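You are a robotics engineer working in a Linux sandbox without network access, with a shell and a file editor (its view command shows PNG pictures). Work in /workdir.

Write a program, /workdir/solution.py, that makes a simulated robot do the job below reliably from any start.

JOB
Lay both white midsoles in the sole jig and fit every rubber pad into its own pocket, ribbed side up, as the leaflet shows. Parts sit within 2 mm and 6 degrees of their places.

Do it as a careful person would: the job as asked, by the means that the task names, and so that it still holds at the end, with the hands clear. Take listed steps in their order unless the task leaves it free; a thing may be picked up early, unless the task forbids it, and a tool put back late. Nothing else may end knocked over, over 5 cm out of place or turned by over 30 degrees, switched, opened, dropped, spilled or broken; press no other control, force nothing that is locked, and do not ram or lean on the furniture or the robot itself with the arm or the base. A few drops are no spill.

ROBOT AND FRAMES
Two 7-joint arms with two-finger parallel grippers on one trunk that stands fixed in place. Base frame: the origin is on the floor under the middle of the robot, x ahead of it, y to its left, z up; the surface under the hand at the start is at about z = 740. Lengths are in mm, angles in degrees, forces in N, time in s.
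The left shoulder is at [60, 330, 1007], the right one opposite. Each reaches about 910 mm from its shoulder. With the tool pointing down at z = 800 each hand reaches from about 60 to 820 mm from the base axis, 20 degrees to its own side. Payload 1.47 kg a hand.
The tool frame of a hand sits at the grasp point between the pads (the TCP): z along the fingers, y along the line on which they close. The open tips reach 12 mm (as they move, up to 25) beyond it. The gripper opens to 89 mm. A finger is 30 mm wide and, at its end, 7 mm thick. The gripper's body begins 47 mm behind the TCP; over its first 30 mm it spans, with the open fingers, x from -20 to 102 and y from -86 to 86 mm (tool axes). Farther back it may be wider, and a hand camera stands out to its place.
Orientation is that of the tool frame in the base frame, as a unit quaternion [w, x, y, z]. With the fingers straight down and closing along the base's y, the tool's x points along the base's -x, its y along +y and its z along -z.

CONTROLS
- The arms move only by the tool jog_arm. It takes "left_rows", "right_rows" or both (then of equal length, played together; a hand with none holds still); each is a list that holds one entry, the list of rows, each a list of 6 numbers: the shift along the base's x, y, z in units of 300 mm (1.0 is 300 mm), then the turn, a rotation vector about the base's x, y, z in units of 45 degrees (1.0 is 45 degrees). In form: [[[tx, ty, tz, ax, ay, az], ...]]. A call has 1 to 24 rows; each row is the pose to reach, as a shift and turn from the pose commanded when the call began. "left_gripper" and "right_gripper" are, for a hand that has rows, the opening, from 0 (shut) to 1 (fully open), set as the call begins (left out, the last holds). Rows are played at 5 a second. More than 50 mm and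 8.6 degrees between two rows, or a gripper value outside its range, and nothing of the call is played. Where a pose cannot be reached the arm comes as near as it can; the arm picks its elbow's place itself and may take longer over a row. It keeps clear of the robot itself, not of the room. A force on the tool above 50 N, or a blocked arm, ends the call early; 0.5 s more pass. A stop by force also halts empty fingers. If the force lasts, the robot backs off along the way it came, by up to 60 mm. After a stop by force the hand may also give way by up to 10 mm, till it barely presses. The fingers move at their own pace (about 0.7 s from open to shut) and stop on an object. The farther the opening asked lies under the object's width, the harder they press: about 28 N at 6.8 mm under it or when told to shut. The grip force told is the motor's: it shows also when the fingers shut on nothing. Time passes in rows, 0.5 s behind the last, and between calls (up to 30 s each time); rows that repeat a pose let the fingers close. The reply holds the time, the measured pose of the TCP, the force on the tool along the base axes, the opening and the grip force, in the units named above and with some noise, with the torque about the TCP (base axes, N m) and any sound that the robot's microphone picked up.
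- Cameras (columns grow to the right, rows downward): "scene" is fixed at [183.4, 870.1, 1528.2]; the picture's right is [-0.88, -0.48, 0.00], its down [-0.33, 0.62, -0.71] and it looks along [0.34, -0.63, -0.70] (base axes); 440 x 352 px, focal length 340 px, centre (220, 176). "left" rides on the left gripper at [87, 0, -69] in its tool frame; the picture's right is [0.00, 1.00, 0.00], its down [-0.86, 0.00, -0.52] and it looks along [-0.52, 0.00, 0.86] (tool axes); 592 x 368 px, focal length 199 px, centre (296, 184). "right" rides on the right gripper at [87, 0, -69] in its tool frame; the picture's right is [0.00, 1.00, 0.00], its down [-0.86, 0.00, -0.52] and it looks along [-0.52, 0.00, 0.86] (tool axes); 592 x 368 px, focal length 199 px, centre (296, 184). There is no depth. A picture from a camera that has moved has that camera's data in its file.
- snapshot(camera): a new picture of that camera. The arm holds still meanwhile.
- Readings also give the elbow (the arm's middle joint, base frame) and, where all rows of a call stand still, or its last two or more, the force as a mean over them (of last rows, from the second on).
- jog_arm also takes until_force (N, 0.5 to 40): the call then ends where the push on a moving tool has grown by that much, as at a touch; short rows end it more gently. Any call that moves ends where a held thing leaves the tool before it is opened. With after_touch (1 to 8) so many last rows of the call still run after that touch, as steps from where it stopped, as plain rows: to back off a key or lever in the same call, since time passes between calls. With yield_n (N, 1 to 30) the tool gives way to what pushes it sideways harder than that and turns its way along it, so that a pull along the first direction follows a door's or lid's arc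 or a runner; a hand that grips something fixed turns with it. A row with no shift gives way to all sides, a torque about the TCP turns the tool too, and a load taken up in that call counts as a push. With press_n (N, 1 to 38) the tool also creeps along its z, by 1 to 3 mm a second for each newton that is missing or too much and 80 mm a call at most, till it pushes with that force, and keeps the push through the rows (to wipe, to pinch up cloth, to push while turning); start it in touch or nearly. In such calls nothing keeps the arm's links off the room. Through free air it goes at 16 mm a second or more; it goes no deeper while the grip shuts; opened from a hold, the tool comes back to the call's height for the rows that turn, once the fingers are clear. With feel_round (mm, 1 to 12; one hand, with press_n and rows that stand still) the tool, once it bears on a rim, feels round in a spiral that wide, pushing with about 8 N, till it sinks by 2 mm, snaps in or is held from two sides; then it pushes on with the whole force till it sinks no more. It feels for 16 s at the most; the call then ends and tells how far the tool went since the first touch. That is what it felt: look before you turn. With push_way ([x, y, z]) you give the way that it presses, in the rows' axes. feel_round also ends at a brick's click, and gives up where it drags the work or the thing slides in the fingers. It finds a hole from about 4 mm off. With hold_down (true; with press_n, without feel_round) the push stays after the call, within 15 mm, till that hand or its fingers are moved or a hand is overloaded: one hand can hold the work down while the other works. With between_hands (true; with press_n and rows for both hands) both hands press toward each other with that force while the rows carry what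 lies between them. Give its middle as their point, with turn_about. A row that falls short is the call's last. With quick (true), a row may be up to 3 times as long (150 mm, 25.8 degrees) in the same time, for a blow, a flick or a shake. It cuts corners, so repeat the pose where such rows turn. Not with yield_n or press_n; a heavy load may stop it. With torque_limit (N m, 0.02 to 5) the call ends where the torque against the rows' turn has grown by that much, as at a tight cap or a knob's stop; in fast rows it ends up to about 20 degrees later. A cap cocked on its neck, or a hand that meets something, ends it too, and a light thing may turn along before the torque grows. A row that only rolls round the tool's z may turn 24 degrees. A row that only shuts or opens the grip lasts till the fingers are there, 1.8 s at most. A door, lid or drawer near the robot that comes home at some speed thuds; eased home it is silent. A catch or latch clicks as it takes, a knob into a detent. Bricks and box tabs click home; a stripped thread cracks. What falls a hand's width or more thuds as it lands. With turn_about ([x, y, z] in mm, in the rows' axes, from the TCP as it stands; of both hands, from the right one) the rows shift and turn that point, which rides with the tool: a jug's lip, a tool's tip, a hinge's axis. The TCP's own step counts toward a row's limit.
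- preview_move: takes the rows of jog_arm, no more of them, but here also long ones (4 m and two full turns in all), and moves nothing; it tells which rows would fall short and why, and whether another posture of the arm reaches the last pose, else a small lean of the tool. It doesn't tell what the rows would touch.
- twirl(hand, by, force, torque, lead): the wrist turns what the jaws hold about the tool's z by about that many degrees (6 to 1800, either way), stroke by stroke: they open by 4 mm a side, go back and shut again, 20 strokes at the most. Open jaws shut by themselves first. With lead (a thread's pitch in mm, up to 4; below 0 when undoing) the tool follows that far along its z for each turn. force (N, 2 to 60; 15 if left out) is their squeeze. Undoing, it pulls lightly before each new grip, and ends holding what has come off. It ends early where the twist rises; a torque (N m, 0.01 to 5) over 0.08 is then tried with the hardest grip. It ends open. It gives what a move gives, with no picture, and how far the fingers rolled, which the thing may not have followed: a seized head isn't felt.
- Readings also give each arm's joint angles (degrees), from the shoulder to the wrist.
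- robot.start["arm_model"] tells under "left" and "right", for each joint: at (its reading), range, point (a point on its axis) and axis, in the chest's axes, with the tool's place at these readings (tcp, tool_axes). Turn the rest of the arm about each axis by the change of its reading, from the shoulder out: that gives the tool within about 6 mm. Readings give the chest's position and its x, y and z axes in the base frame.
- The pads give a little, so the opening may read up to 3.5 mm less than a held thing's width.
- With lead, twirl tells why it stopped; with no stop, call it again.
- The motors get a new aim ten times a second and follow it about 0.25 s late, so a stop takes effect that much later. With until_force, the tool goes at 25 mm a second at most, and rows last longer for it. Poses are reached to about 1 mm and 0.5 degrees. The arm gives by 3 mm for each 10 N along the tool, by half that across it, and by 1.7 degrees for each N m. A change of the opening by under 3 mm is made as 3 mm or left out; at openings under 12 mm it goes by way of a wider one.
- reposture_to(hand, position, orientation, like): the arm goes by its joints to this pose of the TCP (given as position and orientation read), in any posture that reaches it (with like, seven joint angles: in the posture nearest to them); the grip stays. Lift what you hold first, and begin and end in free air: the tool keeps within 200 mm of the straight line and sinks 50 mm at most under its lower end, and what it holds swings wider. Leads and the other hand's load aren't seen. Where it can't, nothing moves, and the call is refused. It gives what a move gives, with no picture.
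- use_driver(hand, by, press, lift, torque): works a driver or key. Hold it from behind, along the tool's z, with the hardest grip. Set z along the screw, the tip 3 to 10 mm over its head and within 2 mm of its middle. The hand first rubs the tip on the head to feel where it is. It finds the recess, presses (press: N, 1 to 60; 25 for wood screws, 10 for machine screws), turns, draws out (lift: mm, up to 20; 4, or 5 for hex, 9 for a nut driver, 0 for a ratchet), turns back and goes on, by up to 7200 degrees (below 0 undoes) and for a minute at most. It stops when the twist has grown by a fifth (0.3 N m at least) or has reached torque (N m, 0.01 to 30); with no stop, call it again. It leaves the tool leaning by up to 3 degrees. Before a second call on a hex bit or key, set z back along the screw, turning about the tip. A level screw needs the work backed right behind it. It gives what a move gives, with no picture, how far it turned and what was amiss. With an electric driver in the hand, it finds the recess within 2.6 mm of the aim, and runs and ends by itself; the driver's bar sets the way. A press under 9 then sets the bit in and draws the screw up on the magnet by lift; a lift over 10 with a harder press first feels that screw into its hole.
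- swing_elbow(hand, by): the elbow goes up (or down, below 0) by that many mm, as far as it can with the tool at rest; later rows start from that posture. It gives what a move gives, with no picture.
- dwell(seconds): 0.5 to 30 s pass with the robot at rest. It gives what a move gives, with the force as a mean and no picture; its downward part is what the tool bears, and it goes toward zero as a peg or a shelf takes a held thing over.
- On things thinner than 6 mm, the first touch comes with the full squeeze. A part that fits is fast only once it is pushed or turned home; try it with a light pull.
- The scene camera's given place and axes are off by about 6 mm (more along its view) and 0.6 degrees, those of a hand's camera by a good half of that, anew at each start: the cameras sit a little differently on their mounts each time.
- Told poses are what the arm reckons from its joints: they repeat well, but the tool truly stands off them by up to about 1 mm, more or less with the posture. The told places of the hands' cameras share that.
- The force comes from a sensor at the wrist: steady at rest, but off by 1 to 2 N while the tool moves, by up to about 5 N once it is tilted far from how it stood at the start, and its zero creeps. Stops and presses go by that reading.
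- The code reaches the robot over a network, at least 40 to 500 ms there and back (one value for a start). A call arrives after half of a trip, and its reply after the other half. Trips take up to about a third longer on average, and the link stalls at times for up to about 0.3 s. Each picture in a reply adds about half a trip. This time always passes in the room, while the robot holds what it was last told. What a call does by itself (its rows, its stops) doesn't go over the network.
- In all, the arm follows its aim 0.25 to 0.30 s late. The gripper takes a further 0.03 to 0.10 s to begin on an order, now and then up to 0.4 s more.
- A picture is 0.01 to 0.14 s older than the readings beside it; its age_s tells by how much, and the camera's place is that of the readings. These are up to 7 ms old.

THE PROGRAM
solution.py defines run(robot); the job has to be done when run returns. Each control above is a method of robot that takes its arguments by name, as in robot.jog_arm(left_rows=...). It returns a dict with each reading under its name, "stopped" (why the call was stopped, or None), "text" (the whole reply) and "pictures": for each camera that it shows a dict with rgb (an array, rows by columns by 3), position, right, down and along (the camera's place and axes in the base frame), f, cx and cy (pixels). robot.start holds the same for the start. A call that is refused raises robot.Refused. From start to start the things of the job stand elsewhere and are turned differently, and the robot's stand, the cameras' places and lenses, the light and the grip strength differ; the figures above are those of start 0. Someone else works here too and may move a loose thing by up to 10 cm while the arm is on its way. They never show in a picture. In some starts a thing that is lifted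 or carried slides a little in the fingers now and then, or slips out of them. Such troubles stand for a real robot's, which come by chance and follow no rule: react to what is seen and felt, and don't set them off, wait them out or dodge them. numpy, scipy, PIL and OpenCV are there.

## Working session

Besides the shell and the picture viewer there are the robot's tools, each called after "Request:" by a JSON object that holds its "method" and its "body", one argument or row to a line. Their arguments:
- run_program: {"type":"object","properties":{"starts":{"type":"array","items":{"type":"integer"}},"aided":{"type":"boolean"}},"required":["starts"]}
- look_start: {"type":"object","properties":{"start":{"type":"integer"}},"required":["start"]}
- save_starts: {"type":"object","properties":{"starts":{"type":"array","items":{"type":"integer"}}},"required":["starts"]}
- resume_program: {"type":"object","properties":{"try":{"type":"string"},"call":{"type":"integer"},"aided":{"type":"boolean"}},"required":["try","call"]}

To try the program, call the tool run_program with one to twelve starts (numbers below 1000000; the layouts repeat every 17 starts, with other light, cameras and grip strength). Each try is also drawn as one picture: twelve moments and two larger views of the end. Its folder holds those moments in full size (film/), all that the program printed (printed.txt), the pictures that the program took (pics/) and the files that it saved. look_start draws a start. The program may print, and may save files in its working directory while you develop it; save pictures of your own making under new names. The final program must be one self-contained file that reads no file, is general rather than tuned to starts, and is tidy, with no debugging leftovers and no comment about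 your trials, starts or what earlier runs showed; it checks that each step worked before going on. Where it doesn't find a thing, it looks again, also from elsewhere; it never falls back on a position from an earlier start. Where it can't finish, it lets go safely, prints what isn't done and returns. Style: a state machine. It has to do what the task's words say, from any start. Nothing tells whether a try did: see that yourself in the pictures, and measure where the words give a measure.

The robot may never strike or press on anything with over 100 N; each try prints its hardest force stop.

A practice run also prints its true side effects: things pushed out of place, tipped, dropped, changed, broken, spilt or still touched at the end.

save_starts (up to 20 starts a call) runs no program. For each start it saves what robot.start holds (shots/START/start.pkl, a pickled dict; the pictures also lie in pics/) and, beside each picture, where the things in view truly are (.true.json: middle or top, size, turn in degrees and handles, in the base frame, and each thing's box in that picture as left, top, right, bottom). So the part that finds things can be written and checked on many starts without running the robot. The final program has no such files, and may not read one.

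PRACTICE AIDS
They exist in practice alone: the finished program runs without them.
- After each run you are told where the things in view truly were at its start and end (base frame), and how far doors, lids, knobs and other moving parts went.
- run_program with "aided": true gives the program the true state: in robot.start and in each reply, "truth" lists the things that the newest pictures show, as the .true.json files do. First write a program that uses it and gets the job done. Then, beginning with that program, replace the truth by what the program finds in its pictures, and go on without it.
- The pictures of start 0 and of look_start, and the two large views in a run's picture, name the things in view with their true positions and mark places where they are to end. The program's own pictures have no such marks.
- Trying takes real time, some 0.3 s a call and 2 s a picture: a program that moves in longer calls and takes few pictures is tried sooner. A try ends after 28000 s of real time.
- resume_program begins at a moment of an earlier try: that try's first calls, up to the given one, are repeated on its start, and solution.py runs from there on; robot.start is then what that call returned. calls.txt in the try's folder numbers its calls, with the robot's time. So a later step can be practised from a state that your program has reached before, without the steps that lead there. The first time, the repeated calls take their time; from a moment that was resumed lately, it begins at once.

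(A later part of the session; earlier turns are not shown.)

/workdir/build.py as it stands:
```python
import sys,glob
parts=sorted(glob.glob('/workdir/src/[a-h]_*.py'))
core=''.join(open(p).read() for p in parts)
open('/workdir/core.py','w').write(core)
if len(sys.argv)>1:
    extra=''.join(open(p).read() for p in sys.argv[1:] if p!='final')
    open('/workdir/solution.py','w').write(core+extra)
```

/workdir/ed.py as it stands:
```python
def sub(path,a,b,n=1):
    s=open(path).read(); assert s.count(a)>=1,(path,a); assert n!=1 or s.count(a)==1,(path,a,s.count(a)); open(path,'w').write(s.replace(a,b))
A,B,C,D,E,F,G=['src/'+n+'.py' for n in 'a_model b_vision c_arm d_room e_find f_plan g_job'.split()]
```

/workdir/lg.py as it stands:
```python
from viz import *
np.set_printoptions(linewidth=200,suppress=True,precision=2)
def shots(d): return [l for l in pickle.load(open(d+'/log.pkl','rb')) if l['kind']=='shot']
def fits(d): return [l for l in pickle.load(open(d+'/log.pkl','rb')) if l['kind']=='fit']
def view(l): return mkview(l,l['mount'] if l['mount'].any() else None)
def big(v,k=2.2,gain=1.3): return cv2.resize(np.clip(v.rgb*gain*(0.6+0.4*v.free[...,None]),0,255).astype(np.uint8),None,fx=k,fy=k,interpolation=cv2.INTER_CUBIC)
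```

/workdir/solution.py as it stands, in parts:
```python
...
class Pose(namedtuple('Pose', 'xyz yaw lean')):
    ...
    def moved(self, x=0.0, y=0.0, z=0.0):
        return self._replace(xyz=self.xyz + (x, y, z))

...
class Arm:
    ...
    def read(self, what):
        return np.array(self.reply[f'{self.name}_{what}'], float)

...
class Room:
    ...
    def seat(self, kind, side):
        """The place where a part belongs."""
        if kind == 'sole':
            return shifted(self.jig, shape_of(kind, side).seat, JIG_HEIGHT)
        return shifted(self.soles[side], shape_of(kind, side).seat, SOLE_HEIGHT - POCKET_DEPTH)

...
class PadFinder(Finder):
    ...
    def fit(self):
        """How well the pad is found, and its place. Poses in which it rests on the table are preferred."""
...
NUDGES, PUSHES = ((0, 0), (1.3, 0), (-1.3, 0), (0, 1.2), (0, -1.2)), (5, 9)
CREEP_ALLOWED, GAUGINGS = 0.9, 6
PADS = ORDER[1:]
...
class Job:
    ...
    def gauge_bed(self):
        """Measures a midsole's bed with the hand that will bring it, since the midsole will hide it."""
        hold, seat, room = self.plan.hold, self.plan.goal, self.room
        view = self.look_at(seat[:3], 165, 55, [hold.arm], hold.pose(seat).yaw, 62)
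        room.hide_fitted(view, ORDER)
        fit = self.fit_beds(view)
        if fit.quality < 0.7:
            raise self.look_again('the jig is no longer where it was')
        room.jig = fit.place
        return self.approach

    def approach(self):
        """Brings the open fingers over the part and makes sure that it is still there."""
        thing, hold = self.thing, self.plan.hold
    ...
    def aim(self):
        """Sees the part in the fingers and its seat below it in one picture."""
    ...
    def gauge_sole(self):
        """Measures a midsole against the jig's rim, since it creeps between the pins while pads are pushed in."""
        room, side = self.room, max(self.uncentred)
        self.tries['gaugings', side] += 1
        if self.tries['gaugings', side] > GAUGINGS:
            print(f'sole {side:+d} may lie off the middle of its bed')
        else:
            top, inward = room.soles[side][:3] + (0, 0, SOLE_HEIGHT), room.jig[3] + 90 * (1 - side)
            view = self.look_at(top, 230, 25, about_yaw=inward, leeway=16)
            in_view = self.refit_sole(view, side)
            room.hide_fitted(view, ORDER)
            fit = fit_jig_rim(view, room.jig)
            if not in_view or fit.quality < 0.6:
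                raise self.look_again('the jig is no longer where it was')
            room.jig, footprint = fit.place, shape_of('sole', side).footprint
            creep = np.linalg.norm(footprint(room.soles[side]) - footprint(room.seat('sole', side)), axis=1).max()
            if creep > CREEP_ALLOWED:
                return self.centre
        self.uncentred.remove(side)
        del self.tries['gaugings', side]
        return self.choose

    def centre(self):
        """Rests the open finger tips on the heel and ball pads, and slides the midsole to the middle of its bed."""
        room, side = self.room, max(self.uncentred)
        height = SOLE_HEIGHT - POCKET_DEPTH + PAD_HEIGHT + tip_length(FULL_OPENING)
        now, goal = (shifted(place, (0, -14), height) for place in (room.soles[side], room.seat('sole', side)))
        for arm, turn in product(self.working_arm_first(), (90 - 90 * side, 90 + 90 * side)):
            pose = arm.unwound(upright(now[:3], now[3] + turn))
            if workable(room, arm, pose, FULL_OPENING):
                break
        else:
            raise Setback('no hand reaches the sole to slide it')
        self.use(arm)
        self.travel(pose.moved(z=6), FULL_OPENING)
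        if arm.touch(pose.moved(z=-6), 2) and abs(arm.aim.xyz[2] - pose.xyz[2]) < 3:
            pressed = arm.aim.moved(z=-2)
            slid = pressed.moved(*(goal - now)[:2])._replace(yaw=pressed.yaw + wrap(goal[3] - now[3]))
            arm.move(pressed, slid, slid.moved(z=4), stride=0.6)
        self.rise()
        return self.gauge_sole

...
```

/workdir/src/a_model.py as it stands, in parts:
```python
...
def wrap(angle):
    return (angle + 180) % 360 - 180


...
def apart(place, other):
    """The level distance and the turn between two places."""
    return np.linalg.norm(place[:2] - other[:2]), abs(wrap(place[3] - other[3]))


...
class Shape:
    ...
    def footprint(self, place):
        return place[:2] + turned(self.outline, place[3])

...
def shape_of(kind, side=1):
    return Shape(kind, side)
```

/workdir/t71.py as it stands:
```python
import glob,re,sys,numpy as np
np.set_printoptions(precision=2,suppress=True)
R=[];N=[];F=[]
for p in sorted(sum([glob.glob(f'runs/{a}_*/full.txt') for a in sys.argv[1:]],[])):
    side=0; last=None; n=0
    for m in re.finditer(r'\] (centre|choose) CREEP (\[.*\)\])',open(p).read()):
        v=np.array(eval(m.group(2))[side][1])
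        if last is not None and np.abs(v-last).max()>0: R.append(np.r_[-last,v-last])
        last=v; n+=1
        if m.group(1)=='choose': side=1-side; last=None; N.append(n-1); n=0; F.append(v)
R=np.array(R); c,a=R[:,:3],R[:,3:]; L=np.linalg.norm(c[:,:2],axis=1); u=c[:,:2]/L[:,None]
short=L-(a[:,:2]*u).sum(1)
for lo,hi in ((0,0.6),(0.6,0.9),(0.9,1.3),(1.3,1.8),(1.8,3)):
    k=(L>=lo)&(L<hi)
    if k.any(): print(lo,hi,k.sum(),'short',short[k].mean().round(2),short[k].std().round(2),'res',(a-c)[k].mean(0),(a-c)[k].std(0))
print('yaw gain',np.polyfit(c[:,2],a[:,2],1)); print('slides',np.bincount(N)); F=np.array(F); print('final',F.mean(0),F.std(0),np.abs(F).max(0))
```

```bash
cd /workdir && cat src/c_arm.py && python t71.py 043 044 2>&1 | tail -12; python t56.py 043 044 2>&1 | tail -32 | cut -c1-200
```

```text
# ---------------------------------------------------------------- the arms

FULL_OPENING = 88.9
TIP_AT_OPENING = {0: 24.4, 12.9: 25.1, 26.9: 24.9, 39.9: 24.3, 52.8: 22.5, 70.7: 18.4, FULL_OPENING: 12.2}
SHOULDER, WRIST_BACK, WRIST_OUT, STRETCH = np.array([60.0, 330.0, 1007.0]), 247.0, 76.0, 640.0
POINTING_DOWN = np.diag([-1.0, 1.0, -1.0])


def tip_length(opening):
    """How far the finger tips reach beyond the TCP."""
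    return float(np.interp(opening, *zip(*TIP_AT_OPENING.items())))


def block(xs, ys, zs):
    return np.array(list(product(xs, ys, zs)), float)


def finger_solids(opening):
    """The fingers and their levers as convex solids in the tool frame."""
    tip, face = tip_length(opening), opening / 2
    solids = [block((-15, 15), (face, face + 7), (tip, tip - 12)),
              block((-15, 15), (face, face + 12.5), (tip - 11, tip - 44)),
              np.vstack([block((-16, 16), (face + 4, face + 24), (tip - 34, tip - 50)),
                         block((-16, 16), (5, min(face + 51, 86)), (-47, -62))])]
    return solids + [solid * (1, -1, 1) for solid in solids]


def finger_points(opening):
    """Points all round the ends of both fingers, in the tool frame."""
    tip, face = tip_length(opening), opening / 2
    finger = np.vstack([block(range(-15, 16, 6), (face, face + 7), tip - np.array([0, 4, 8])),
                        block(range(-15, 16, 6), (face, face + 12.5), tip - np.array([11, 20, 30, 40]))])
    return np.vstack([finger, finger * (1, -1, 1)])


FINGER_FACE = block(np.arange(-15, 15.1), (0,), np.arange(-12, 0.1, 0.5))
PALM = block((-26, 26), (-55, 55), (-47, -90))
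HAND_BULK = np.vstack([block((-26, 0, 26), (-55, -20, 20, 55), (-47, -68)),
                       block((-38, 0, 38), (-55, -20, 20, 55), (-90, -120, -150)),
                       block((60, 85, 110), (-13, 13), (-63, -97)), block((-58,), (-20, 20), (-80, -117)),
                       block((-42, 0, 42), (-42, 0, 42), (-180, -215, -250, -290))])


class Pose(namedtuple('Pose', 'xyz yaw lean')):
    """A tool pose. At yaw 0 the camera rides on the robot's side; lean is the way and angle the tips swing out."""

    @property
    def axes(self):
        return rotation((self.lean[1], -self.lean[0], 0)) @ rotation((0, 0, self.yaw)) @ POINTING_DOWN

    def moved(self, x=0.0, y=0.0, z=0.0):
        return self._replace(xyz=self.xyz + (x, y, z))

    def at_z(self, z):
        return self.moved(z=z - self.xyz[2])

    def world(self, points):
        return np.asarray(points, float) @ self.axes.T + self.xyz

    def toward(self, other, share):
        return Pose(*(a + (b - a) * share for a, b in zip(self, other)))

    def gap_to(self, other):
        return float(np.abs(np.hstack(self) - np.hstack(other)).max())

    def steps_to(self, other, stride, turn):
        angle = abs(other.yaw - self.yaw) + np.linalg.norm(other.lean - self.lean)
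        count = int(max(1, np.ceil(np.linalg.norm(other.xyz - self.xyz) / stride), np.ceil(angle / turn)))
        return [self.toward(other, (k + 1) / count) for k in range(count)]

    def overhang(self, opening):
        """How far the lowest corner of the fingers lies under the TCP."""
        return self.xyz[2] - self.world(np.vstack(finger_solids(opening)[::3]))[:, 2].min()


def upright(xyz, yaw):
    return Pose(np.array(xyz, float), float(yaw), np.zeros(2))


def pose_from(xyz, axes, near_yaw):
    lean = np.degrees(np.arctan2(np.linalg.norm(axes[:2, 2]), -axes[2, 2])) * heading(bearing(axes[:, 2]))
    yaw = -bearing(Pose(xyz, 0.0, lean).axes.T @ axes[:, 0])
    return Pose(xyz, near_yaw + wrap(yaw - near_yaw), lean)


class Arm:
    def __init__(self, robot, name):
        self.robot, self.name, self.side = robot, name, 1 if name == 'left' else -1
        self.shoulder = SHOULDER * (1, self.side, 1)
        self.reply, self.mount = robot.start, np.zeros(6)
        turn = self.side * (self.read('joint angles')[6] + 180)
        self.aim = upright(self.read('position'), self.outward(self.read('position')) + turn)
        self.aim = self.home = self.pose
        camera = robot.start['pictures'][name]
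        axes = Rotation.from_matrix([camera['right'], camera['down'], camera['along']]).as_matrix()
        self.eye, self.lens = (camera['position'] - self.aim.xyz) @ self.aim.axes, axes @ self.aim.axes

    def read(self, what):
        return np.array(self.reply[f'{self.name}_{what}'], float)

    @property
    def opening(self):
        return float(self.read('gripper_width'))

    @property
    def pose(self):
        axes = Rotation.from_quat(np.roll(self.read('orientation'), -1)).as_matrix()
        return pose_from(self.read('position'), axes, self.aim.yaw)

    def outward(self, xy):
        return bearing(np.asarray(xy[:2]) - self.shoulder[:2])

    def unwound(self, pose):
        """The same pose, with its yaw counted within the range of the wrist."""
        out = self.outward(pose.xyz)
        return pose._replace(yaw=out + self.side * (self.side * (pose.yaw - out) % 360))

    def slack(self, pose):
        """How much farther the arm could stretch, and how much farther the wrist could turn."""
        along = pose.axes[:, 2]
        wrist = pose.xyz - WRIST_BACK * along - self.shoulder
        axial = wrist @ along
        radial = np.linalg.norm(wrist - axial * along) - WRIST_OUT
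        out = self.outward(pose.xyz)
        turn = self.side * (pose.yaw - out)
        sideways = abs(pose.lean @ heading(out + 90))
        return min(STRETCH - np.hypot(axial, radial), radial - 130), min(turn, 360 - turn) - 12 - sideways

    def reaches(self, pose):
        return min(self.slack(pose)) >= 0

    def play(self, poses, opening=None, force=None):
        """Runs through the poses, or until a force is felt; returns why it stopped early, if it did."""
        options = {'until_force': force} if force else {}
        if opening is not None:
            options[f'{self.name}_gripper'] = float(np.clip(opening / FULL_OPENING, 0, 1))
        for first in range(0, len(poses), 20):
            part = poses[first:first + 20]
            turns = Rotation.from_matrix([pose.axes @ self.aim.axes.T for pose in part]).as_rotvec(degrees=True)
            rows = [np.r_[(pose.xyz - self.aim.xyz) / 300, turn / 45].tolist() for pose, turn in zip(part, turns)]
            self.reply = self.robot.jog_arm(**{f'{self.name}_rows': [rows]}, **options)
            self.aim = part[-1]
            stopped = self.reply['stopped']
            if stopped or 'out of reach' in self.reply['text'] or (not force and self.pose.gap_to(self.aim) > 4):
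                self.aim = self.pose
                return stopped or 'short of its goal'
        return None

    def move(self, *goals, opening=None, stride=40):
        poses = []
        for begin, goal in zip((self.aim, *goals), goals):
            poses += begin.steps_to(goal, stride, 8)
        return self.play(poses + poses[-1:], opening)

    def set_opening(self, opening):
        self.play([self.aim] * 3, opening)

    def touch(self, goal, force):
        """Goes down toward the goal until the tool meets something, and rests on it; tells whether it did."""
        if self.play(self.aim.steps_to(goal, 1.5, 8), force=force):
            return True
        held_up = self.pose.xyz[2] - self.aim.xyz[2]
        if held_up > 2:
            self.play([self.aim.moved(z=held_up)])
        return held_up > 2

    @property
    def swivel(self):
        """How far the elbow stands to the side of its upright posture."""
        return abs((self.read('elbow') - self.shoulder)[:2] @ heading(self.outward(self.aim.xyz) + 90))

    @property
    def winding(self):
        """How far the upper arm or the forearm is rolled out of its upright posture."""
        return np.abs(self.read('joint angles')[[2, 4]]).max()

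    def raise_elbow(self):
        self.reply = self.robot.swing_elbow(hand=self.name, by=300)
        self.aim = self.pose

    def reposture(self):
        """Takes up the upright posture anew; the tool swings about on the way."""
        out = self.outward(self.aim.xyz)
        like = np.array([-self.side * out, 5, 0, 115, 0, 60, self.side * (self.aim.yaw - out) - 180])
        self.reply = self.robot.reposture_to(hand=self.name, position=self.read('position').tolist(),
                                             orientation=self.read('orientation').tolist(), like=like.tolist())
        self.aim = self.unwound(self.pose)

    def look(self):
        picture, pose = self.robot.snapshot(camera=self.name)['pictures'][self.name], self.pose
        view = View(picture, (pose.world(self.eye), self.lens @ pose.axes.T), self.mount)
        for solid in (*finger_solids(self.opening), PALM):
            view.hide(pose.world(solid), 1 if self.mount.any() else 7)
        return view

0 0.6 9 short 0.12 0.29 res [-0.07  0.18 -0.12] [0.2  0.26 0.25]
0.6 0.9 13 short 0.32 0.34 res [ 0.13  0.19 -0.09] [0.42 0.19 0.15]
0.9 1.3 6 short 0.38 0.18 res [ 0.21  0.32 -0.27] [0.32 0.2  0.17]
1.3 1.8 15 short 0.61 0.54 res [0.17 0.55 0.01] [0.36 0.53 0.22]
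1.8 3 18 short 0.64 0.28 res [ 0.1   0.61 -0.08] [0.27 0.26 0.22]
yaw gain [ 0.65 -0.07]
slides [ 3 14 11  3  5]
final [ 0.06  0.27 -0.07] [0.24 0.33 0.18] [0.69 1.44 0.42]
043_start120 12 [[0.2, -0.6, 0.0], [-0.8, 0.4, -0.0]]
043_start121 12 [[0.2, 1.4, 0.0], [-0.8, 0.4, -0.0]]
043_start122 12 [[0.2, -0.6, 0.0], [-0.8, -0.6, -0.0]]
043_start123 12 [[0.2, 0.4, 0.0], [0.2, -0.6, -0.0]]
043_start124 12 [[-0.8, 0.4, -1.0], [-0.8, -0.6, -0.0]]
043_start125 12 [[0.1, 0.0, -1.0], [-1.2, -0.4, -0.0]]
043_start126 12 [[-0.8, 0.4, 0.0], [-0.8, 0.4, -0.0]]
043_start127 12 [[0.2, -0.6, 0.0], [-0.8, 0.4, -0.0]]
043_start128 12 [[0.2, 0.4, 0.0], [-0.8, 0.4, -0.0]]
044_start129 12 [[0.2, 0.4, 0.0], [0.2, 0.4, -0.0]]
044_start130 12 [[0.2, -0.6, 0.0], [0.2, -0.6, -0.0]]
044_start131 12 [[0.2, 0.4, 0.0], [0.2, -0.6, -0.0]]
044_start132 12 [[0.2, -0.6, 0.0], [0.2, 0.4, -0.0]]
044_start133 12 [[0.2, 0.4, 0.0], [0.2, -0.6, -0.0]]
044_start134 12 [[0.2, 0.4, 0.0], [0.2, 0.4, -0.0]]
044_start135 12 [[0.3, 0.3, 0.0], [-0.8, 0.4, -0.0]]
044_start136 12 [[0.2, 0.4, 0.0], [-0.8, -0.6, -0.0]]
044_start138 12 [[0.2, 0.4, 0.0], [0.2, 0.4, -0.0]]
sole mean [-0.11  0.04 -0.06] min [-1.19 -0.62 -1.  ] max [ 0.27  1.38 -0.  ]
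arch mean [  0.02  -0.35   0.03 770.     0.  ] min [ -1.28  -1.04  -1.   770.     0.  ] max [  0.74   0.05   1.   770.     0.  ]
heel mean [  0.04  -0.37   0.08 770.     0.  ] min [ -0.59  -1.27  -1.   770.     0.  ] max [  1.07   0.73   1.   770.     0.  ]
outer mean [  0.09  -0.22  -0.36 770.     0.  ] min [ -0.8   -1.07  -2.   770.     0.  ] max [  1.2    1.26   1.   770.     0.  ]
inner mean [  0.07  -0.35  -0.19 770.     0.  ] min [ -0.76  -0.85  -1.   770.     0.  ] max [  1.24   0.15  -0.   770.     0.  ]
toe mean [  0.49   0.86  -0.22 770.     0.  ] min [ -1.1   -0.36  -1.   770.     0.  ] max [  1.91   1.64  -0.   770.     0.  ]
flex mean [ -0.17   0.21  -0.06 770.     0.  ] min [ -0.81  -0.45  -1.   770.     0.  ] max [  1.25   0.85   1.   770.     0.  ]
{'name': 'sole jig', 'centre': [590.0, 110.0, 753.0], 'size': [230.0, 250.0, 26.0], 'yaw': -90.0, 'tilt': 0, 'foot_top_z': [740.0, 766.0]}
```

```bash
cd /workdir && cat > e1.py <<'EOF'
from ed import *
sub(G, "CREEP_ALLOWED, GAUGINGS = 0.9, 6", "CREEP_ALLOWED, TWIST_ALLOWED, GAUGINGS, OVERSHOOT = 0.55, 0.45, 6, 1.3")
sub(G, """            room.jig, footprint = fit.place, shape_of('sole', side).footprint
            creep = np.linalg.norm(footprint(room.soles[side]) - footprint(room.seat('sole', side)), axis=1).max()
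            if creep > CREEP_ALLOWED:
                return self.centre
""", """            room.jig = fit.place
            creep, twist = apart(room.soles[side], room.seat('sole', side))
            if creep > CREEP_ALLOWED or twist > TWIST_ALLOWED:
                return self.centre
""")
sub(G, """            pressed = arm.aim.moved(z=-2)
            slid = pressed.moved(*(goal - now)[:2])._replace(yaw=pressed.yaw + wrap(goal[3] - now[3]))
""", """            pressed, shift, turn = arm.aim.moved(z=-2), (goal - now)[:2], wrap(goal[3] - now[3])
            slid = pressed.moved(*OVERSHOOT * shift)._replace(yaw=pressed.yaw + OVERSHOOT * turn)
""")
EOF
python e1.py && grep -n "def apart" -A4 src/a_model.py && python build.py dbg.py && python -c "import ast;ast.parse(open('solution.py').read())"
```

```text
110:def apart(place, other):
111-    """The level distance and the turn between two places."""
112-    return np.linalg.norm(place[:2] - other[:2]), abs(wrap(place[3] - other[3]))
113-
114-
```

Request:
{"method": "run_program", "body": {
  "starts": [139,140,141,142,143,144,145,146],
  "aided": true
}}

```text
start 139: the program ran to its end; ended at 1041 s after 536 calls; force stops 0; side effects: none; picture: runs/048_start139/film.png
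truly, at the start (base frame, mm): sole jig middle [590.0, 160.0, 753.0], turned -90.0 degrees; midsole middle [608.0, 340.0, 749.0], turned -94.0 degrees; heel pad middle [595.0, 474.0, 745.0], turned 156.0 degrees; arch plate middle [489.0, 475.0, 745.0], turned 17.0 degrees; inner ball pad middle [812.0, -92.0, 745.0], turned 128.0 degrees; outer ball pad middle [355.0, 389.0, 745.0], turned 25.0 degrees; flex pad middle [710.0, -132.0, 745.0], turned 2.0 degrees; toe pad middle [613.0, 601.0, 745.0], turned 69.0 degrees; midsole middle [497.0, -30.0, 749.0], turned -86.0 degrees; heel pad middle [713.0, -208.0, 745.0], turned -59.0 degrees; arch plate middle [494.0, -136.0, 745.0], turned -95.0 degrees; inner ball pad middle [448.0, 589.0, 745.0], turned -67.0 degrees; outer ball pad middle [425.0, -147.0, 745.0], turned 134.0 degrees; flex pad middle [785.0, 516.0, 745.0], turned 152.0 degrees; toe pad middle [608.0, -170.0, 745.0], turned -93.0 degrees
truly, at the end (base frame, mm): sole jig middle [590.0, 160.0, 753.0], turned -90.0 degrees; midsole middle [591.0, 214.0, 761.0], turned -90.0 degrees; heel pad middle [515.0, 215.0, 770.0], turned -90.0 degrees; arch plate middle [572.0, 220.0, 770.0], turned -89.0 degrees; inner ball pad middle [629.0, 196.0, 770.0], turned -90.0 degrees; outer ball pad middle [620.0, 233.0, 770.0], turned -90.0 degrees; flex pad middle [651.0, 215.0, 770.0], turned -90.0 degrees; toe pad middle [676.0, 214.0, 770.0], turned -90.0 degrees; midsole middle [592.0, 106.0, 761.0], turned -90.0 degrees; heel pad middle [516.0, 104.0, 770.0], turned -90.0 degrees; arch plate middle [572.0, 100.0, 770.0], turned -90.0 degrees; inner ball pad middle [629.0, 124.0, 770.0], turned -90.0 degrees; outer ball pad middle [621.0, 87.0, 770.0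], turned -90.0 degrees; flex pad middle [652.0, 106.0, 770.0], turned -90.0 degrees; toe pad middle [676.0, 107.0, 770.0], turned -89.0 degrees
[149] aim: the heel has slid in the fingers
[229] aim: the outer has slid in the fingers
[249] aim: the outer has slid in the fingers
[343] carry: the right  (stopped in row 10 (right hand): SLIP)
[351] found toe True astray False at [577.0, -146.0, 745.0] tilt 0 in 4s; truth
[387] aim: the toe has slid in the fingers
[407] aim: the toe has slid in the fingers
[536] All parts are in their places.

start 140: the program ran to its end; ended at 811 s after 443 calls; force stops 0; side effects: none; picture: runs/048_start140/film.png
truly, at the start (base frame, mm): sole jig middle [590.0, -40.0, 753.0], turned -90.0 degrees; midsole middle [594.0, 197.0, 749.0], turned -99.0 degrees; heel pad middle [822.0, 382.0, 745.0], turned 14.0 degrees; arch plate middle [679.0, 314.0, 745.0], turned -136.0 degrees; inner ball pad middle [584.0, -337.0, 745.0], turned 23.0 degrees; outer ball pad middle [379.0, 161.0, 745.0], turned 44.0 degrees; flex pad middle [634.0, -396.0, 745.0], turned -2.0 degrees; toe pad middle [599.0, 372.0, 745.0], turned 131.0 degrees; midsole middle [590.0, -224.0, 749.0], turned -94.0 degrees; heel pad middle [770.0, -425.0, 745.0], turned 113.0 degrees; arch plate middle [424.0, -281.0, 745.0], turned -92.0 degrees; inner ball pad middle [793.0, 248.0, 745.0], turned -32.0 degrees; outer ball pad middle [343.0, -134.0, 745.0], turned -150.0 degrees; flex pad middle [406.0, 314.0, 745.0], turned -173.0 degrees; toe pad middle [466.0, -385.0, 745.0], turned 139.0 degrees
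truly, at the end (base frame, mm): sole jig middle [590.0, -40.0, 753.0], turned -90.0 degrees; midsole middle [592.0, 14.0, 761.0], turned -90.0 degrees; heel pad middle [515.0, 15.0, 770.0], turned -90.0 degrees; arch plate middle [572.0, 20.0, 770.0], turned -90.0 degrees; inner ball pad middle [629.0, -4.0, 770.0], turned -90.0 degrees; outer ball pad middle [620.0, 33.0, 770.0], turned -90.0 degrees; flex pad middle [652.0, 14.0, 770.0], turned -90.0 degrees; toe pad middle [676.0, 13.0, 770.0], turned -90.0 degrees; midsole middle [591.0, -94.0, 761.0], turned -90.0 degrees; heel pad middle [515.0, -95.0, 770.0], turned -89.0 degrees; arch plate middle [572.0, -99.0, 770.0], turned -90.0 degrees; inner ball pad middle [629.0, -76.0, 770.0], turned -90.0 degrees; outer ball pad middle [619.0, -113.0, 770.0], turned -89.0 degrees; flex pad middle [652.0, -94.0, 770.0], turned -90.0 degrees; toe pad middle [675.0, -93.0, 770.0], turned -90.0 degrees
[229] locate: no inner where one was expected
[443] All parts are in their places.

start 141: the program ran to its end; ended at 880 s after 487 calls; force stops 0; side effects: none; picture: runs/048_start141/film.png
truly, at the start (base frame, mm): sole jig middle [590.0, -40.0, 753.0], turned -90.0 degrees; midsole middle [528.0, 178.0, 749.0], turned -92.0 degrees; heel pad middle [654.0, 263.0, 745.0], turned -177.0 degrees; arch plate middle [767.0, 377.0, 745.0], turned -23.0 degrees; inner ball pad middle [410.0, -355.0, 745.0], turned -144.0 degrees; outer ball pad middle [685.0, 384.0, 745.0], turned 69.0 degrees; flex pad middle [671.0, -429.0, 745.0], turned 7.0 degrees; toe pad middle [421.0, 334.0, 745.0], turned 19.0 degrees; midsole middle [549.0, -226.0, 749.0], turned -95.0 degrees; heel pad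 middle [873.0, -391.0, 745.0], turned -79.0 degrees; arch plate middle [513.0, -364.0, 745.0], turned -83.0 degrees; inner ball pad middle [676.0, 155.0, 745.0], turned 133.0 degrees; outer ball pad middle [819.0, -301.0, 745.0], turned 123.0 degrees; flex pad middle [413.0, 417.0, 745.0], turned -155.0 degrees; toe pad middle [605.0, -326.0, 745.0], turned -55.0 degrees
truly, at the end (base frame, mm): sole jig middle [590.0, -40.0, 753.0], turned -90.0 degrees; midsole middle [592.0, 14.0, 761.0], turned -90.0 degrees; heel pad middle [516.0, 16.0, 770.0], turned -91.0 degrees; arch plate middle [572.0, 19.0, 770.0], turned -90.0 degrees; inner ball pad middle [629.0, -4.0, 770.0], turned -90.0 degrees; outer ball pad middle [621.0, 32.0, 770.0], turned -90.0 degrees; flex pad middle [652.0, 14.0, 770.0], turned -90.0 degrees; toe pad middle [676.0, 13.0, 770.0], turned -90.0 degrees; midsole middle [591.0, -94.0, 761.0], turned -90.0 degrees; heel pad middle [516.0, -96.0, 770.0], turned -90.0 degrees; arch plate middle [572.0, -100.0, 770.0], turned -90.0 degrees; inner ball pad middle [630.0, -77.0, 770.0], turned -90.0 degrees; outer ball pad middle [620.0, -113.0, 770.0], turned -89.0 degrees; flex pad middle [652.0, -94.0, 770.0], turned -90.0 degrees; toe pad middle [676.0, -93.0, 770.0], turned -90.0 degrees
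[157] approach: the heel is no longer where it was
[160] locate: no heel where one was expected
[322] carry: the left  (stopped in row 6 (left hand): SLIP)
[333] found toe True astray False at [471.0, 272.0, 746.0] tilt 0 in 5s; truth
[344] carry: the left  (stopped in row 4 (left hand): SLIP)
[353] found toe True astray False at [490.0, 257.0, 746.0] tilt 0 in 3s; truth
[487] All parts are in their places.

start 142: the program ran to its end; ended at 839 s after 455 calls; force stops 0; side effects: none; picture: runs/048_start142/film.png
truly, at the start (base frame, mm): sole jig middle [627.0, 130.0, 753.0], turned -174.0 degrees; midsole middle [324.0, 331.0, 749.0], turned -9.0 degrees; heel pad middle [663.0, 436.0, 745.0], turned 84.0 degrees; arch plate middle [765.0, 412.0, 745.0], turned 151.0 degrees; inner ball pad middle [564.0, -261.0, 745.0], turned -18.0 degrees; outer ball pad middle [663.0, 321.0, 745.0], turned -79.0 degrees; flex pad middle [588.0, -188.0, 745.0], turned 29.0 degrees; toe pad middle [432.0, 109.0, 745.0], turned 64.0 degrees; midsole middle [602.0, -86.0, 749.0], turned -97.0 degrees; heel pad middle [796.0, -215.0, 745.0], turned 32.0 degrees; arch plate middle [441.0, -114.0, 745.0], turned -95.0 degrees; inner ball pad middle [506.0, 452.0, 745.0], turned 42.0 degrees; outer ball pad middle [317.0, -93.0, 745.0], turned -103.0 degrees; flex pad middle [850.0, 396.0, 745.0], turned 159.0 degrees; toe pad middle [678.0, -182.0, 745.0], turned -34.0 degrees
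truly, at the end (base frame, mm): sole jig middle [627.0, 130.0, 753.0], turned -174.0 degrees; midsole middle [681.0, 134.0, 761.0], turned -174.0 degrees; heel pad middle [675.0, 210.0, 770.0], turned -174.0 degrees; arch plate middle [684.0, 154.0, 770.0], turned -174.0 degrees; inner ball pad middle [667.0, 95.0, 770.0], turned -175.0 degrees; outer ball pad middle [703.0, 107.0, 770.0], turned -175.0 degrees; flex pad middle [687.0, 73.0, 770.0], turned -175.0 degrees; toe pad middle [689.0, 50.0, 770.0], turned -175.0 degrees; midsole middle [573.0, 124.0, 761.0], turned -175.0 degrees; heel pad middle [565.0, 199.0, 770.0], turned -175.0 degrees; arch plate middle [566.0, 143.0, 770.0], turned -175.0 degrees; inner ball pad middle [594.0, 88.0, 770.0], turned -174.0 degrees; outer ball pad middle [557.0, 94.0, 770.0], turned -174.0 degrees; flex pad middle [579.0, 63.0, 770.0], turned -175.0 degrees; toe pad middle [582.0, 40.0, 770.0], turned -174.0 degrees
[312] locate: no toe where one was expected
[455] All parts are in their places.

start 143: the program ran to its end; ended at 1050 s after 518 calls; force stops 0; side effects: none; picture: runs/048_start143/film.png
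truly, at the start (base frame, mm): sole jig middle [590.0, 10.0, 753.0], turned -90.0 degrees; midsole middle [636.0, 193.0, 749.0], turned -94.0 degrees; heel pad middle [557.0, 308.0, 745.0], turned 23.0 degrees; arch plate middle [540.0, 433.0, 745.0], turned 6.0 degrees; inner ball pad middle [644.0, -366.0, 745.0], turned -82.0 degrees; outer ball pad middle [829.0, 296.0, 745.0], turned 141.0 degrees; flex pad middle [673.0, -285.0, 745.0], turned 21.0 degrees; toe pad middle [372.0, 66.0, 745.0], turned 58.0 degrees; midsole middle [620.0, -185.0, 749.0], turned -91.0 degrees; heel pad middle [481.0, -355.0, 745.0], turned -30.0 degrees; arch plate middle [574.0, -274.0, 745.0], turned -107.0 degrees; inner ball pad middle [729.0, 445.0, 745.0], turned 170.0 degrees; outer ball pad middle [809.0, -257.0, 745.0], turned -174.0 degrees; flex pad middle [393.0, 236.0, 745.0], turned 19.0 degrees; toe pad middle [306.0, -129.0, 745.0], turned 43.0 degrees
truly, at the end (base frame, mm): sole jig middle [590.0, 10.0, 753.0], turned -90.0 degrees; midsole middle [591.0, 64.0, 761.0], turned -90.0 degrees; heel pad middle [516.0, 66.0, 770.0], turned -90.0 degrees; arch plate middle [572.0, 69.0, 770.0], turned -90.0 degrees; inner ball pad middle [629.0, 46.0, 770.0], turned -91.0 degrees; outer ball pad middle [620.0, 83.0, 770.0], turned -90.0 degrees; flex pad middle [652.0, 64.0, 770.0], turned -90.0 degrees; toe pad middle [676.0, 63.0, 770.0], turned -90.0 degrees; midsole middle [592.0, -44.0, 761.0], turned -90.0 degrees; heel pad middle [516.0, -46.0, 770.0], turned -90.0 degrees; arch plate middle [572.0, -49.0, 770.0], turned -90.0 degrees; inner ball pad middle [629.0, -26.0, 770.0], turned -90.0 degrees; outer ball pad middle [621.0, -63.0, 770.0], turned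 -89.0 degrees; flex pad middle [653.0, -44.0, 770.0], turned -89.0 degrees; toe pad middle [676.0, -44.0, 770.0], turned -90.0 degrees
[66] carry: the left  (stopped in row 3 (left hand): SLIP)
[75] found sole True astray False at [630.0, 195.0, 749.0] tilt 0 in 10s; truth
[167] carry: the left  (stopped in row 9 (left hand): SLIP)
[176] found heel True astray False at [545.0, 223.0, 745.0] tilt 0 in 3s; truth
[207] carry: the right  (stopped in row 6 (right hand): SLIP)
[216] found heel True astray False at [491.0, -285.0, 745.0] tilt 0 in 4s; truth
[402] carry: the right  (stopped in row 18 (right hand): SLIP)
[411] found flex True astray True at [653.0, -45.0, 774.0] tilt 37 in 3s; truth
[427] found flex True astray False at [658.0, -168.0, 745.0] tilt 0 in 3s; truth
[518] All parts are in their places.

start 144: the program ran to its end; ended at 936 s after 491 calls; force stops 0; side effects: none; picture: runs/048_start144/film.png
truly, at the start (base frame, mm): sole jig middle [640.0, 60.0, 753.0], turned -90.0 degrees; midsole middle [678.0, 253.0, 749.0], turned -92.0 degrees; heel pad middle [482.0, 327.0, 745.0], turned 141.0 degrees; arch plate middle [615.0, 458.0, 745.0], turned 57.0 degrees; inner ball pad middle [786.0, -211.0, 745.0], turned -133.0 degrees; outer ball pad middle [650.0, 384.0, 745.0], turned -93.0 degrees; flex pad middle [659.0, -199.0, 745.0], turned 22.0 degrees; toe pad middle [579.0, 346.0, 745.0], turned -40.0 degrees; midsole middle [481.0, -129.0, 749.0], turned 99.0 degrees; heel pad middle [404.0, -242.0, 745.0], turned -67.0 degrees; arch plate middle [569.0, -252.0, 745.0], turned -100.0 degrees; inner ball pad middle [831.0, 408.0, 745.0], turned -22.0 degrees; outer ball pad middle [772.0, -147.0, 745.0], turned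 38.0 degrees; flex pad middle [512.0, 466.0, 745.0], turned 3.0 degrees; toe pad middle [675.0, -305.0, 745.0], turned 14.0 degrees; heel lift middle [550.0, 578.0, 743.0], turned -88.0 degrees
truly, at the end (base frame, mm): sole jig middle [640.0, 60.0, 753.0], turned -90.0 degrees; midsole middle [642.0, 114.0, 761.0], turned -90.0 degrees; heel pad middle [567.0, 117.0, 770.0], turned -90.0 degrees; arch plate middle [623.0, 120.0, 770.0], turned -90.0 degrees; inner ball pad middle [680.0, 97.0, 770.0], turned -90.0 degrees; outer ball pad middle [670.0, 134.0, 770.0], turned -92.0 degrees; flex pad middle [703.0, 114.0, 770.0], turned -90.0 degrees; toe pad middle [726.0, 114.0, 770.0], turned -90.0 degrees; midsole middle [641.0, 6.0, 761.0], turned -90.0 degrees; heel pad middle [565.0, 4.0, 770.0], turned -89.0 degrees; arch plate middle [622.0, 0.0, 770.0], turned -90.0 degrees; inner ball pad middle [679.0, 24.0, 770.0], turned -90.0 degrees; outer ball pad middle [671.0, -13.0, 770.0], turned -89.0 degrees; flex pad middle [702.0, 5.0, 770.0], turned -90.0 degrees; toe pad middle [725.0, 7.0, 770.0], turned -89.0 degrees; heel lift middle [550.0, 578.0, 743.0], turned -88.0 degrees
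[150] carry: the left  (stopped in row 3 (left hand): SLIP)
[159] found heel True astray False at [480.0, 327.0, 745.0] tilt 0 in 9s; truth
[227] aim: the outer has slid in the fingers
[301] aim: the inner has slid in the fingers
[491] All parts are in their places.

start 145: the program ran to its end; ended at 778 s after 415 calls; force stops 0; side effects: none; picture: runs/048_start145/film.png
truly, at the start (base frame, mm): sole jig middle [590.0, -40.0, 753.0], turned -90.0 degrees; midsole middle [500.0, 165.0, 749.0], turned -89.0 degrees; heel pad middle [382.0, -54.0, 745.0], turned 137.0 degrees; arch plate middle [751.0, 392.0, 745.0], turned 56.0 degrees; inner ball pad middle [620.0, -305.0, 745.0], turned 174.0 degrees; outer ball pad middle [449.0, 308.0, 745.0], turned 49.0 degrees; flex pad middle [537.0, -397.0, 745.0], turned 38.0 degrees; toe pad middle [522.0, 274.0, 745.0], turned 104.0 degrees; midsole middle [586.0, -222.0, 749.0], turned -89.0 degrees; heel pad middle [920.0, -377.0, 745.0], turned 115.0 degrees; arch plate middle [433.0, -241.0, 745.0], turned -78.0 degrees; inner ball pad middle [640.0, 267.0, 745.0], turned -155.0 degrees; outer ball pad middle [801.0, -308.0, 745.0], turned -163.0 degrees; flex pad middle [381.0, 58.0, 745.0], turned 136.0 degrees; toe pad middle [407.0, -171.0, 745.0], turned -64.0 degrees
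truly, at the end (base frame, mm): sole jig middle [590.0, -40.0, 753.0], turned -90.0 degrees; midsole middle [592.0, 14.0, 761.0], turned -90.0 degrees; heel pad middle [515.0, 16.0, 770.0], turned -90.0 degrees; arch plate middle [572.0, 20.0, 770.0], turned -90.0 degrees; inner ball pad middle [629.0, -4.0, 770.0], turned -90.0 degrees; outer ball pad middle [620.0, 33.0, 770.0], turned -91.0 degrees; flex pad middle [653.0, 15.0, 770.0], turned -91.0 degrees; toe pad middle [676.0, 14.0, 770.0], turned -91.0 degrees; midsole middle [592.0, -94.0, 761.0], turned -90.0 degrees; heel pad middle [516.0, -95.0, 770.0], turned -90.0 degrees; arch plate middle [573.0, -99.0, 770.0], turned -90.0 degrees; inner ball pad middle [630.0, -76.0, 770.0], turned -90.0 degrees; outer ball pad middle [621.0, -113.0, 770.0], turned -90.0 degrees; flex pad middle [653.0, -94.0, 770.0], turned -90.0 degrees; toe pad middle [676.0, -94.0, 770.0], turned -90.0 degrees
[135] locate: no heel where one was expected
[415] All parts are in their places.

start 146: the program ran to its end; ended at 1042 s after 479 calls; force stops 0; side effects: none; picture: runs/048_start146/film.png
truly, at the start (base frame, mm): sole jig middle [590.0, 60.0, 753.0], turned -90.0 degrees; midsole middle [617.0, 249.0, 749.0], turned -100.0 degrees; heel pad middle [602.0, 455.0, 745.0], turned -129.0 degrees; arch plate middle [798.0, 444.0, 745.0], turned 53.0 degrees; inner ball pad middle [704.0, -151.0, 745.0], turned -149.0 degrees; outer ball pad middle [610.0, 385.0, 745.0], turned 59.0 degrees; flex pad middle [550.0, -326.0, 745.0], turned 0.0 degrees; toe pad middle [359.0, 426.0, 745.0], turned 128.0 degrees; midsole middle [541.0, -128.0, 749.0], turned -93.0 degrees; heel pad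 middle [657.0, -227.0, 745.0], turned 89.0 degrees; arch plate middle [470.0, -210.0, 745.0], turned -73.0 degrees; inner ball pad middle [693.0, 404.0, 745.0], turned -129.0 degrees; outer ball pad middle [802.0, -205.0, 745.0], turned -28.0 degrees; flex pad middle [778.0, 335.0, 745.0], turned 94.0 degrees; toe pad middle [442.0, -317.0, 745.0], turned 136.0 degrees
truly, at the end (base frame, mm): sole jig middle [655.0, 39.0, 753.0], turned -85.0 degrees; midsole middle [652.0, 93.0, 761.0], turned -85.0 degrees; heel pad middle [576.0, 88.0, 770.0], turned -85.0 degrees; arch plate middle [632.0, 97.0, 770.0], turned -84.0 degrees; inner ball pad middle [691.0, 79.0, 770.0], turned -86.0 degrees; outer ball pad middle [679.0, 114.0, 770.0], turned -85.0 degrees; flex pad middle [713.0, 99.0, 770.0], turned -85.0 degrees; toe pad middle [736.0, 99.0, 770.0], turned -86.0 degrees; midsole middle [661.0, -15.0, 761.0], turned -85.0 degrees; heel pad middle [584.0, -23.0, 770.0], turned -85.0 degrees; arch plate middle [641.0, -22.0, 770.0], turned -85.0 degrees; inner ball pad middle [696.0, 6.0, 770.0], turned -85.0 degrees; outer ball pad middle [690.0, -32.0, 770.0], turned -85.0 degrees; flex pad middle [721.0, -11.0, 770.0], turned -85.0 degrees; toe pad middle [744.0, -7.0, 770.0], turned -84.0 degrees
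[56] gauge_bed: the jig is no longer where it was
[479] All parts are in their places.
```

```bash
cd /workdir && python t71.py 048 2>&1 | tail -9; python t56.py 048 2>&1 | tail -16 | cut -c1-200; grep -h CREEP runs/048_*/full.txt | cut -c1-140 | head -60
```

```text
0.6 0.9 2 short 0.12 0.24 res [0.09 0.23 0.01] [0.22 0.04 0.04]
0.9 1.3 4 short -0.01 0.18 res [-0.14  0.08 -0.03] [0.22 0.12 0.07]
1.3 1.8 5 short -0.12 0.29 res [-0.06 -0.08 -0.06] [0.29 0.3  0.09]
1.8 3 5 short 0.18 0.27 res [ 0.03  0.2  -0.02] [0.17 0.28 0.14]
yaw gain [ 0.85 -0.02]
slides [ 2 12  2]
final [-0.03  0.09 -0.02] [0.24 0.16 0.12] [0.52 0.37 0.25]
048_start139 12 [[0.2, -0.6, 0.0], [0.2, 0.4, -0.0]]
048_start140 12 [[0.2, 0.4, 0.0], [0.2, -0.6, -0.0]]
048_start141 12 [[0.2, 0.4, 0.0], [0.2, -0.6, -0.0]]
048_start142 12 [[0.1, 0.0, 0.0], [-0.1, -1.3, 1.0]]
048_start143 12 [[0.2, -0.6, 0.0], [0.2, 0.4, -0.0]]
048_start144 12 [[0.2, 0.4, 0.0], [0.2, -0.6, -0.0]]
048_start145 12 [[0.2, 0.4, 0.0], [0.2, 0.4, -0.0]]
048_start146 12 [[0.2, 0.1, 0.0], [-0.1, -0.3, -0.0]]
sole mean [ 0.19 -0.12  0.06] min [-0.09 -1.3  -0.  ] max [0.24 0.38 1.  ]
arch mean [  0.2   -0.55   0.12 770.     0.  ] min [ -0.28  -1.57  -0.   770.     0.  ] max [  0.72  -0.04   1.   770.     0.  ]
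heel mean [  0.03  -0.28  -0.19 770.     0.  ] min [ -1.26  -1.67  -1.   770.     0.  ] max [  0.74   0.73  -0.   770.     0.  ]
outer mean [  0.23  -0.4   -0.56 770.     0.  ] min [ -0.79  -1.66  -2.   770.     0.  ] max [  1.2    0.93  -0.   770.     0.  ]
inner mean [  0.05  -0.27  -0.25 770.     0.  ] min [ -0.76  -1.15  -1.   770.     0.  ] max [  0.24   1.15  -0.   770.     0.  ]
toe mean [  0.63   0.85  -0.44 770.     0.  ] min [ -0.1    0.02  -1.   770.     0.  ] max [  1.55   1.64  -0.   770.     0.  ]
flex mean [  0.01   0.3   -0.19 770.     0.  ] min [ -0.99  -0.45  -1.   770.     0.  ] max [  0.91   0.85  -0.   770.     0.  ]
{'name': 'sole jig', 'centre': [655.0, 39.0, 753.0], 'size': [230.0, 250.0, 26.0], 'yaw': -85.0, 'tilt': 0, 'foot_top_z': [740.0, 766.0]}
[512 t=987] centre CREEP [(1, [0.16, 1.96, 0.09]), (-1, [1.9, 2.23, 0.08])]left[0.0, 0.0]
[518 t=999] choose CREEP [(1, [0.05, -0.17, 0.12]), (-1, [1.68, 1.93, 0.19])]left[0.0, 0.0]
[521 t=1006] centre CREEP [(1, [-0.14, 0.01, 0.03]), (-1, [0.29, 1.86, 0.16])]left[0.0, 0.0]
[527 t=1018] choose CREEP [(1, [-0.19, -0.19, 0.07]), (-1, [-0.28, 0.37, 0.11])]left[0.0, 0.0]
[417 t=751] centre CREEP [(1, [-0.13, 1.91, -0.0]), (-1, [-1.26, 0.59, 0.05])]right[0.0, 0.0]
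[423 t=763] centre CREEP [(1, [0.24, 0.63, -0.04]), (-1, [-1.4, 0.77, 0.16])]right[0.0, 0.0]
[429 t=773] choose CREEP [(1, [0.31, 0.27, -0.03]), (-1, [-1.4, 0.87, 0.18])]right[0.0, 0.0]
[432 t=781] choose CREEP [(1, [1.09, 0.23, -0.14]), (-1, [-0.15, -0.03, 0.12])]right[0.0, 0.0]
[462 t=823] centre CREEP [(1, [-0.42, 1.37, -0.04]), (-1, [-1.48, 2.09, -0.15])]right[0.0, 0.0]
[468 t=834] choose CREEP [(1, [0.52, -0.07, -0.07]), (-1, [-0.87, 1.95, -0.19])]right[0.0, 0.0]
[471 t=842] centre CREEP [(1, [0.54, 0.57, -0.26]), (-1, [-0.12, 1.67, -0.31])]right[0.0, 0.0]
[477 t=853] choose CREEP [(1, [0.02, 0.57, -0.22]), (-1, [-0.16, -0.06, -0.14])]right[0.0, 0.0]
[431 t=787] centre CREEP [(1, [-1.08, 0.64, -0.4]), (-1, [-1.84, 1.82, -0.12])]left[0.0, 0.0]
[437 t=798] choose CREEP [(1, [0.03, 0.2, -0.06]), (-1, [-1.79, 1.78, -0.03])]left[0.0, 0.0]
[440 t=805] centre CREEP [(1, [-0.02, 0.6, -0.18]), (-1, [-0.48, 1.13, -0.07])]left[0.0, 0.0]
[446 t=816] choose CREEP [(1, [0.2, 0.6, -0.13]), (-1, [0.04, 0.14, -0.06])]left[0.0, 0.0]
[493 t=990] centre CREEP [(1, [-0.49, 1.91, -0.26]), (-1, [-1.73, 0.94, -1.04])]left[0.0, 0.0]
[499 t=1002] choose CREEP [(1, [0.13, -0.0, -0.25]), (-1, [-1.17, 1.09, -0.95])]left[0.0, 0.0]
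[502 t=1010] centre CREEP [(1, [0.94, -0.14, -0.24]), (-1, [-0.21, 1.72, -0.38])]left[0.0, 0.0]
[508 t=1022] choose CREEP [(1, [0.04, -0.37, -0.21]), (-1, [-0.23, -0.03, -0.16])]left[0.0, 0.0]
[466 t=878] centre CREEP [(1, [0.07, 1.57, 0.08]), (-1, [0.31, 0.06, 0.32])]left[0.0, 0.0]
[472 t=890] centre CREEP [(1, [-0.24, -0.59, 0.07]), (-1, [-0.0, -0.43, 0.29])]left[0.0, 0.0]
[478 t=902] choose CREEP [(1, [-0.13, 0.18, 0.04]), (-1, [0.01, -0.1, 0.22])]left[0.0, 0.0]
[481 t=909] choose CREEP [(1, [0.02, 0.09, 0.04]), (-1, [0.15, 0.09, 0.19])]left[0.0, 0.0]
[387 t=714] centre CREEP [(1, [-1.13, 1.57, -0.83]), (-1, [0.5, 1.42, 0.6])]right[0.0, 0.0]
[395 t=728] choose CREEP [(1, [-0.01, 0.17, -0.06]), (-1, [0.26, 1.45, 0.64])]right[0.0, 0.0]
[398 t=736] centre CREEP [(1, [0.24, 0.11, -0.11]), (-1, [0.5, 1.37, 0.53])]right[0.0, 0.0]
[404 t=748] choose CREEP [(1, [0.42, -0.05, -0.1]), (-1, [-0.18, 0.36, 0.0])]right[0.0, 0.0]
[453 t=980] centre CREEP [(1, [0.04, 1.08, -0.32]), (-1, [-0.72, 0.88, 0.14])]left[0.0, 0.0]
[459 t=993] choose CREEP [(1, [-0.12, 0.09, 0.08]), (-1, [-0.79, 0.41, 0.18])]left[0.0, 0.0]
[462 t=1001] centre CREEP [(1, [-0.19, -0.16, 0.11]), (-1, [0.53, 1.04, -0.14])]left[0.0, 0.0]
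[468 t=1014] choose CREEP [(1, [-0.09, 0.44, 0.14]), (-1, [-0.51, -0.11, -0.09])]left[0.0, 0.0]
```

```bash
cd /workdir && ls runs/046_start2066 runs/047_start2066; cat runs/046_start2066/printed.txt | cut -c1-160; head -5 runs/046_start2066/calls.txt | cut -c1-250; wc -l runs/046_start2066/calls.txt; cat res.py
```

```text
runs/046_start2066:
calls.txt
film
film.png
pics
printed.txt
solution.py

runs/047_start2066:
calls.txt
film
film.png
full.txt
log.pkl
pics
printed.txt
solution.py
carry: the right hand stopped on its way (stopped in row 7 (right hand): the held thing left the tool; the commanded pose is now the measured one)
rescue: the sole is not between the fingers as it should be
sole -1 is in
sole +1 is in
arch +1 is in
carry: the left hand stopped on its way (stopped in row 9 (left hand): the held thing left the tool; the commanded pose is now the measured one)
check: the arch does not lie in its seat
arch -1 is in
insert: the left hand stopped on its way (stopped in row 3 (left hand): the held thing left the tool; the commanded pose is now the measured one)
heel -1 is in
heel +1 is in
outer +1 is in
outer -1 is in
inner +1 is in
inner -1 is in
carry: the left hand stopped on its way (stopped in row 16 (left hand): the held thing left the tool; the commanded pose is now the measured one)
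toe +1 is in
toe -1 is in
flex -1 is in
flex +1 is in
All parts are in their places.
1 1.2 s jog_arm
2 2.2 s jog_arm
3 3.5 s jog_arm
4 4.9 s swing_elbow
5 7.7 s jog_arm
512 runs/046_start2066/calls.txt
# usage: res.py run call [python statements run on job j] -> solution.py that resumes the job at 'choose'
import sys,pickle,base64,subprocess
from lg import *
d,call=sys.argv[1],int(sys.argv[2]); L=[l for l in shots('runs/'+d) if l['call']<=call]; l=L[-1]
S={k:l[k] for k in ('table','jig','soles','fitted','leaflet','loose','lookalikes')}; S['hand']=l['hand']; S['arms']={}
for h in ('left','right'):
    m=[x for x in L if x['hand']==h][-1]; r=m['reply']; R=Rotation.from_quat(np.roll(r[h+'_orientation'],-1)).as_matrix()
    S['arms'][h]=(m['mount'],(m['told'][0]-r[h+'_position'])@R,m['told'][1]@R)
subprocess.run(['python','build.py','dbg.py',*sys.argv[4:]])
open('solution.py','a').write(f'''
import base64
def _make(spy):
    S=pickle.loads(base64.b64decode({base64.b64encode(pickle.dumps(S))!r}))
    spy.start=dict(spy.start); spy.start['pictures']={{h:dict(position=np.zeros(3),right=[1,0,0],down=[0,1,0],along=[0,0,1]) for h in ('left','right')}}
    j=Job(spy); room=j.room; j.uncalibrated=[]; j.survey_due=False
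    for a in j.arms:
        a.mount,a.eye,a.lens=S['arms'][a.name]; a.aim=a.unwound(a.pose); a.home=a.unwound(upright((430,170*a.side,1050),0))
        if a.name==S['hand']: j.arm=a
    for k in ('table','jig','soles','fitted','leaflet'): setattr(room,k,S[k])
    room.middle=room.jig; room.lookalikes=[Thing(k,p) for k,p in S['lookalikes']]
    for k,s,p,me in S['loose']:
        t=Thing(k,p,s); room.loose.append(t)
        if me: j.thing=t
    j.start=j.choose
    {sys.argv[3] if len(sys.argv)>3 else ''}
    return j
''')
```

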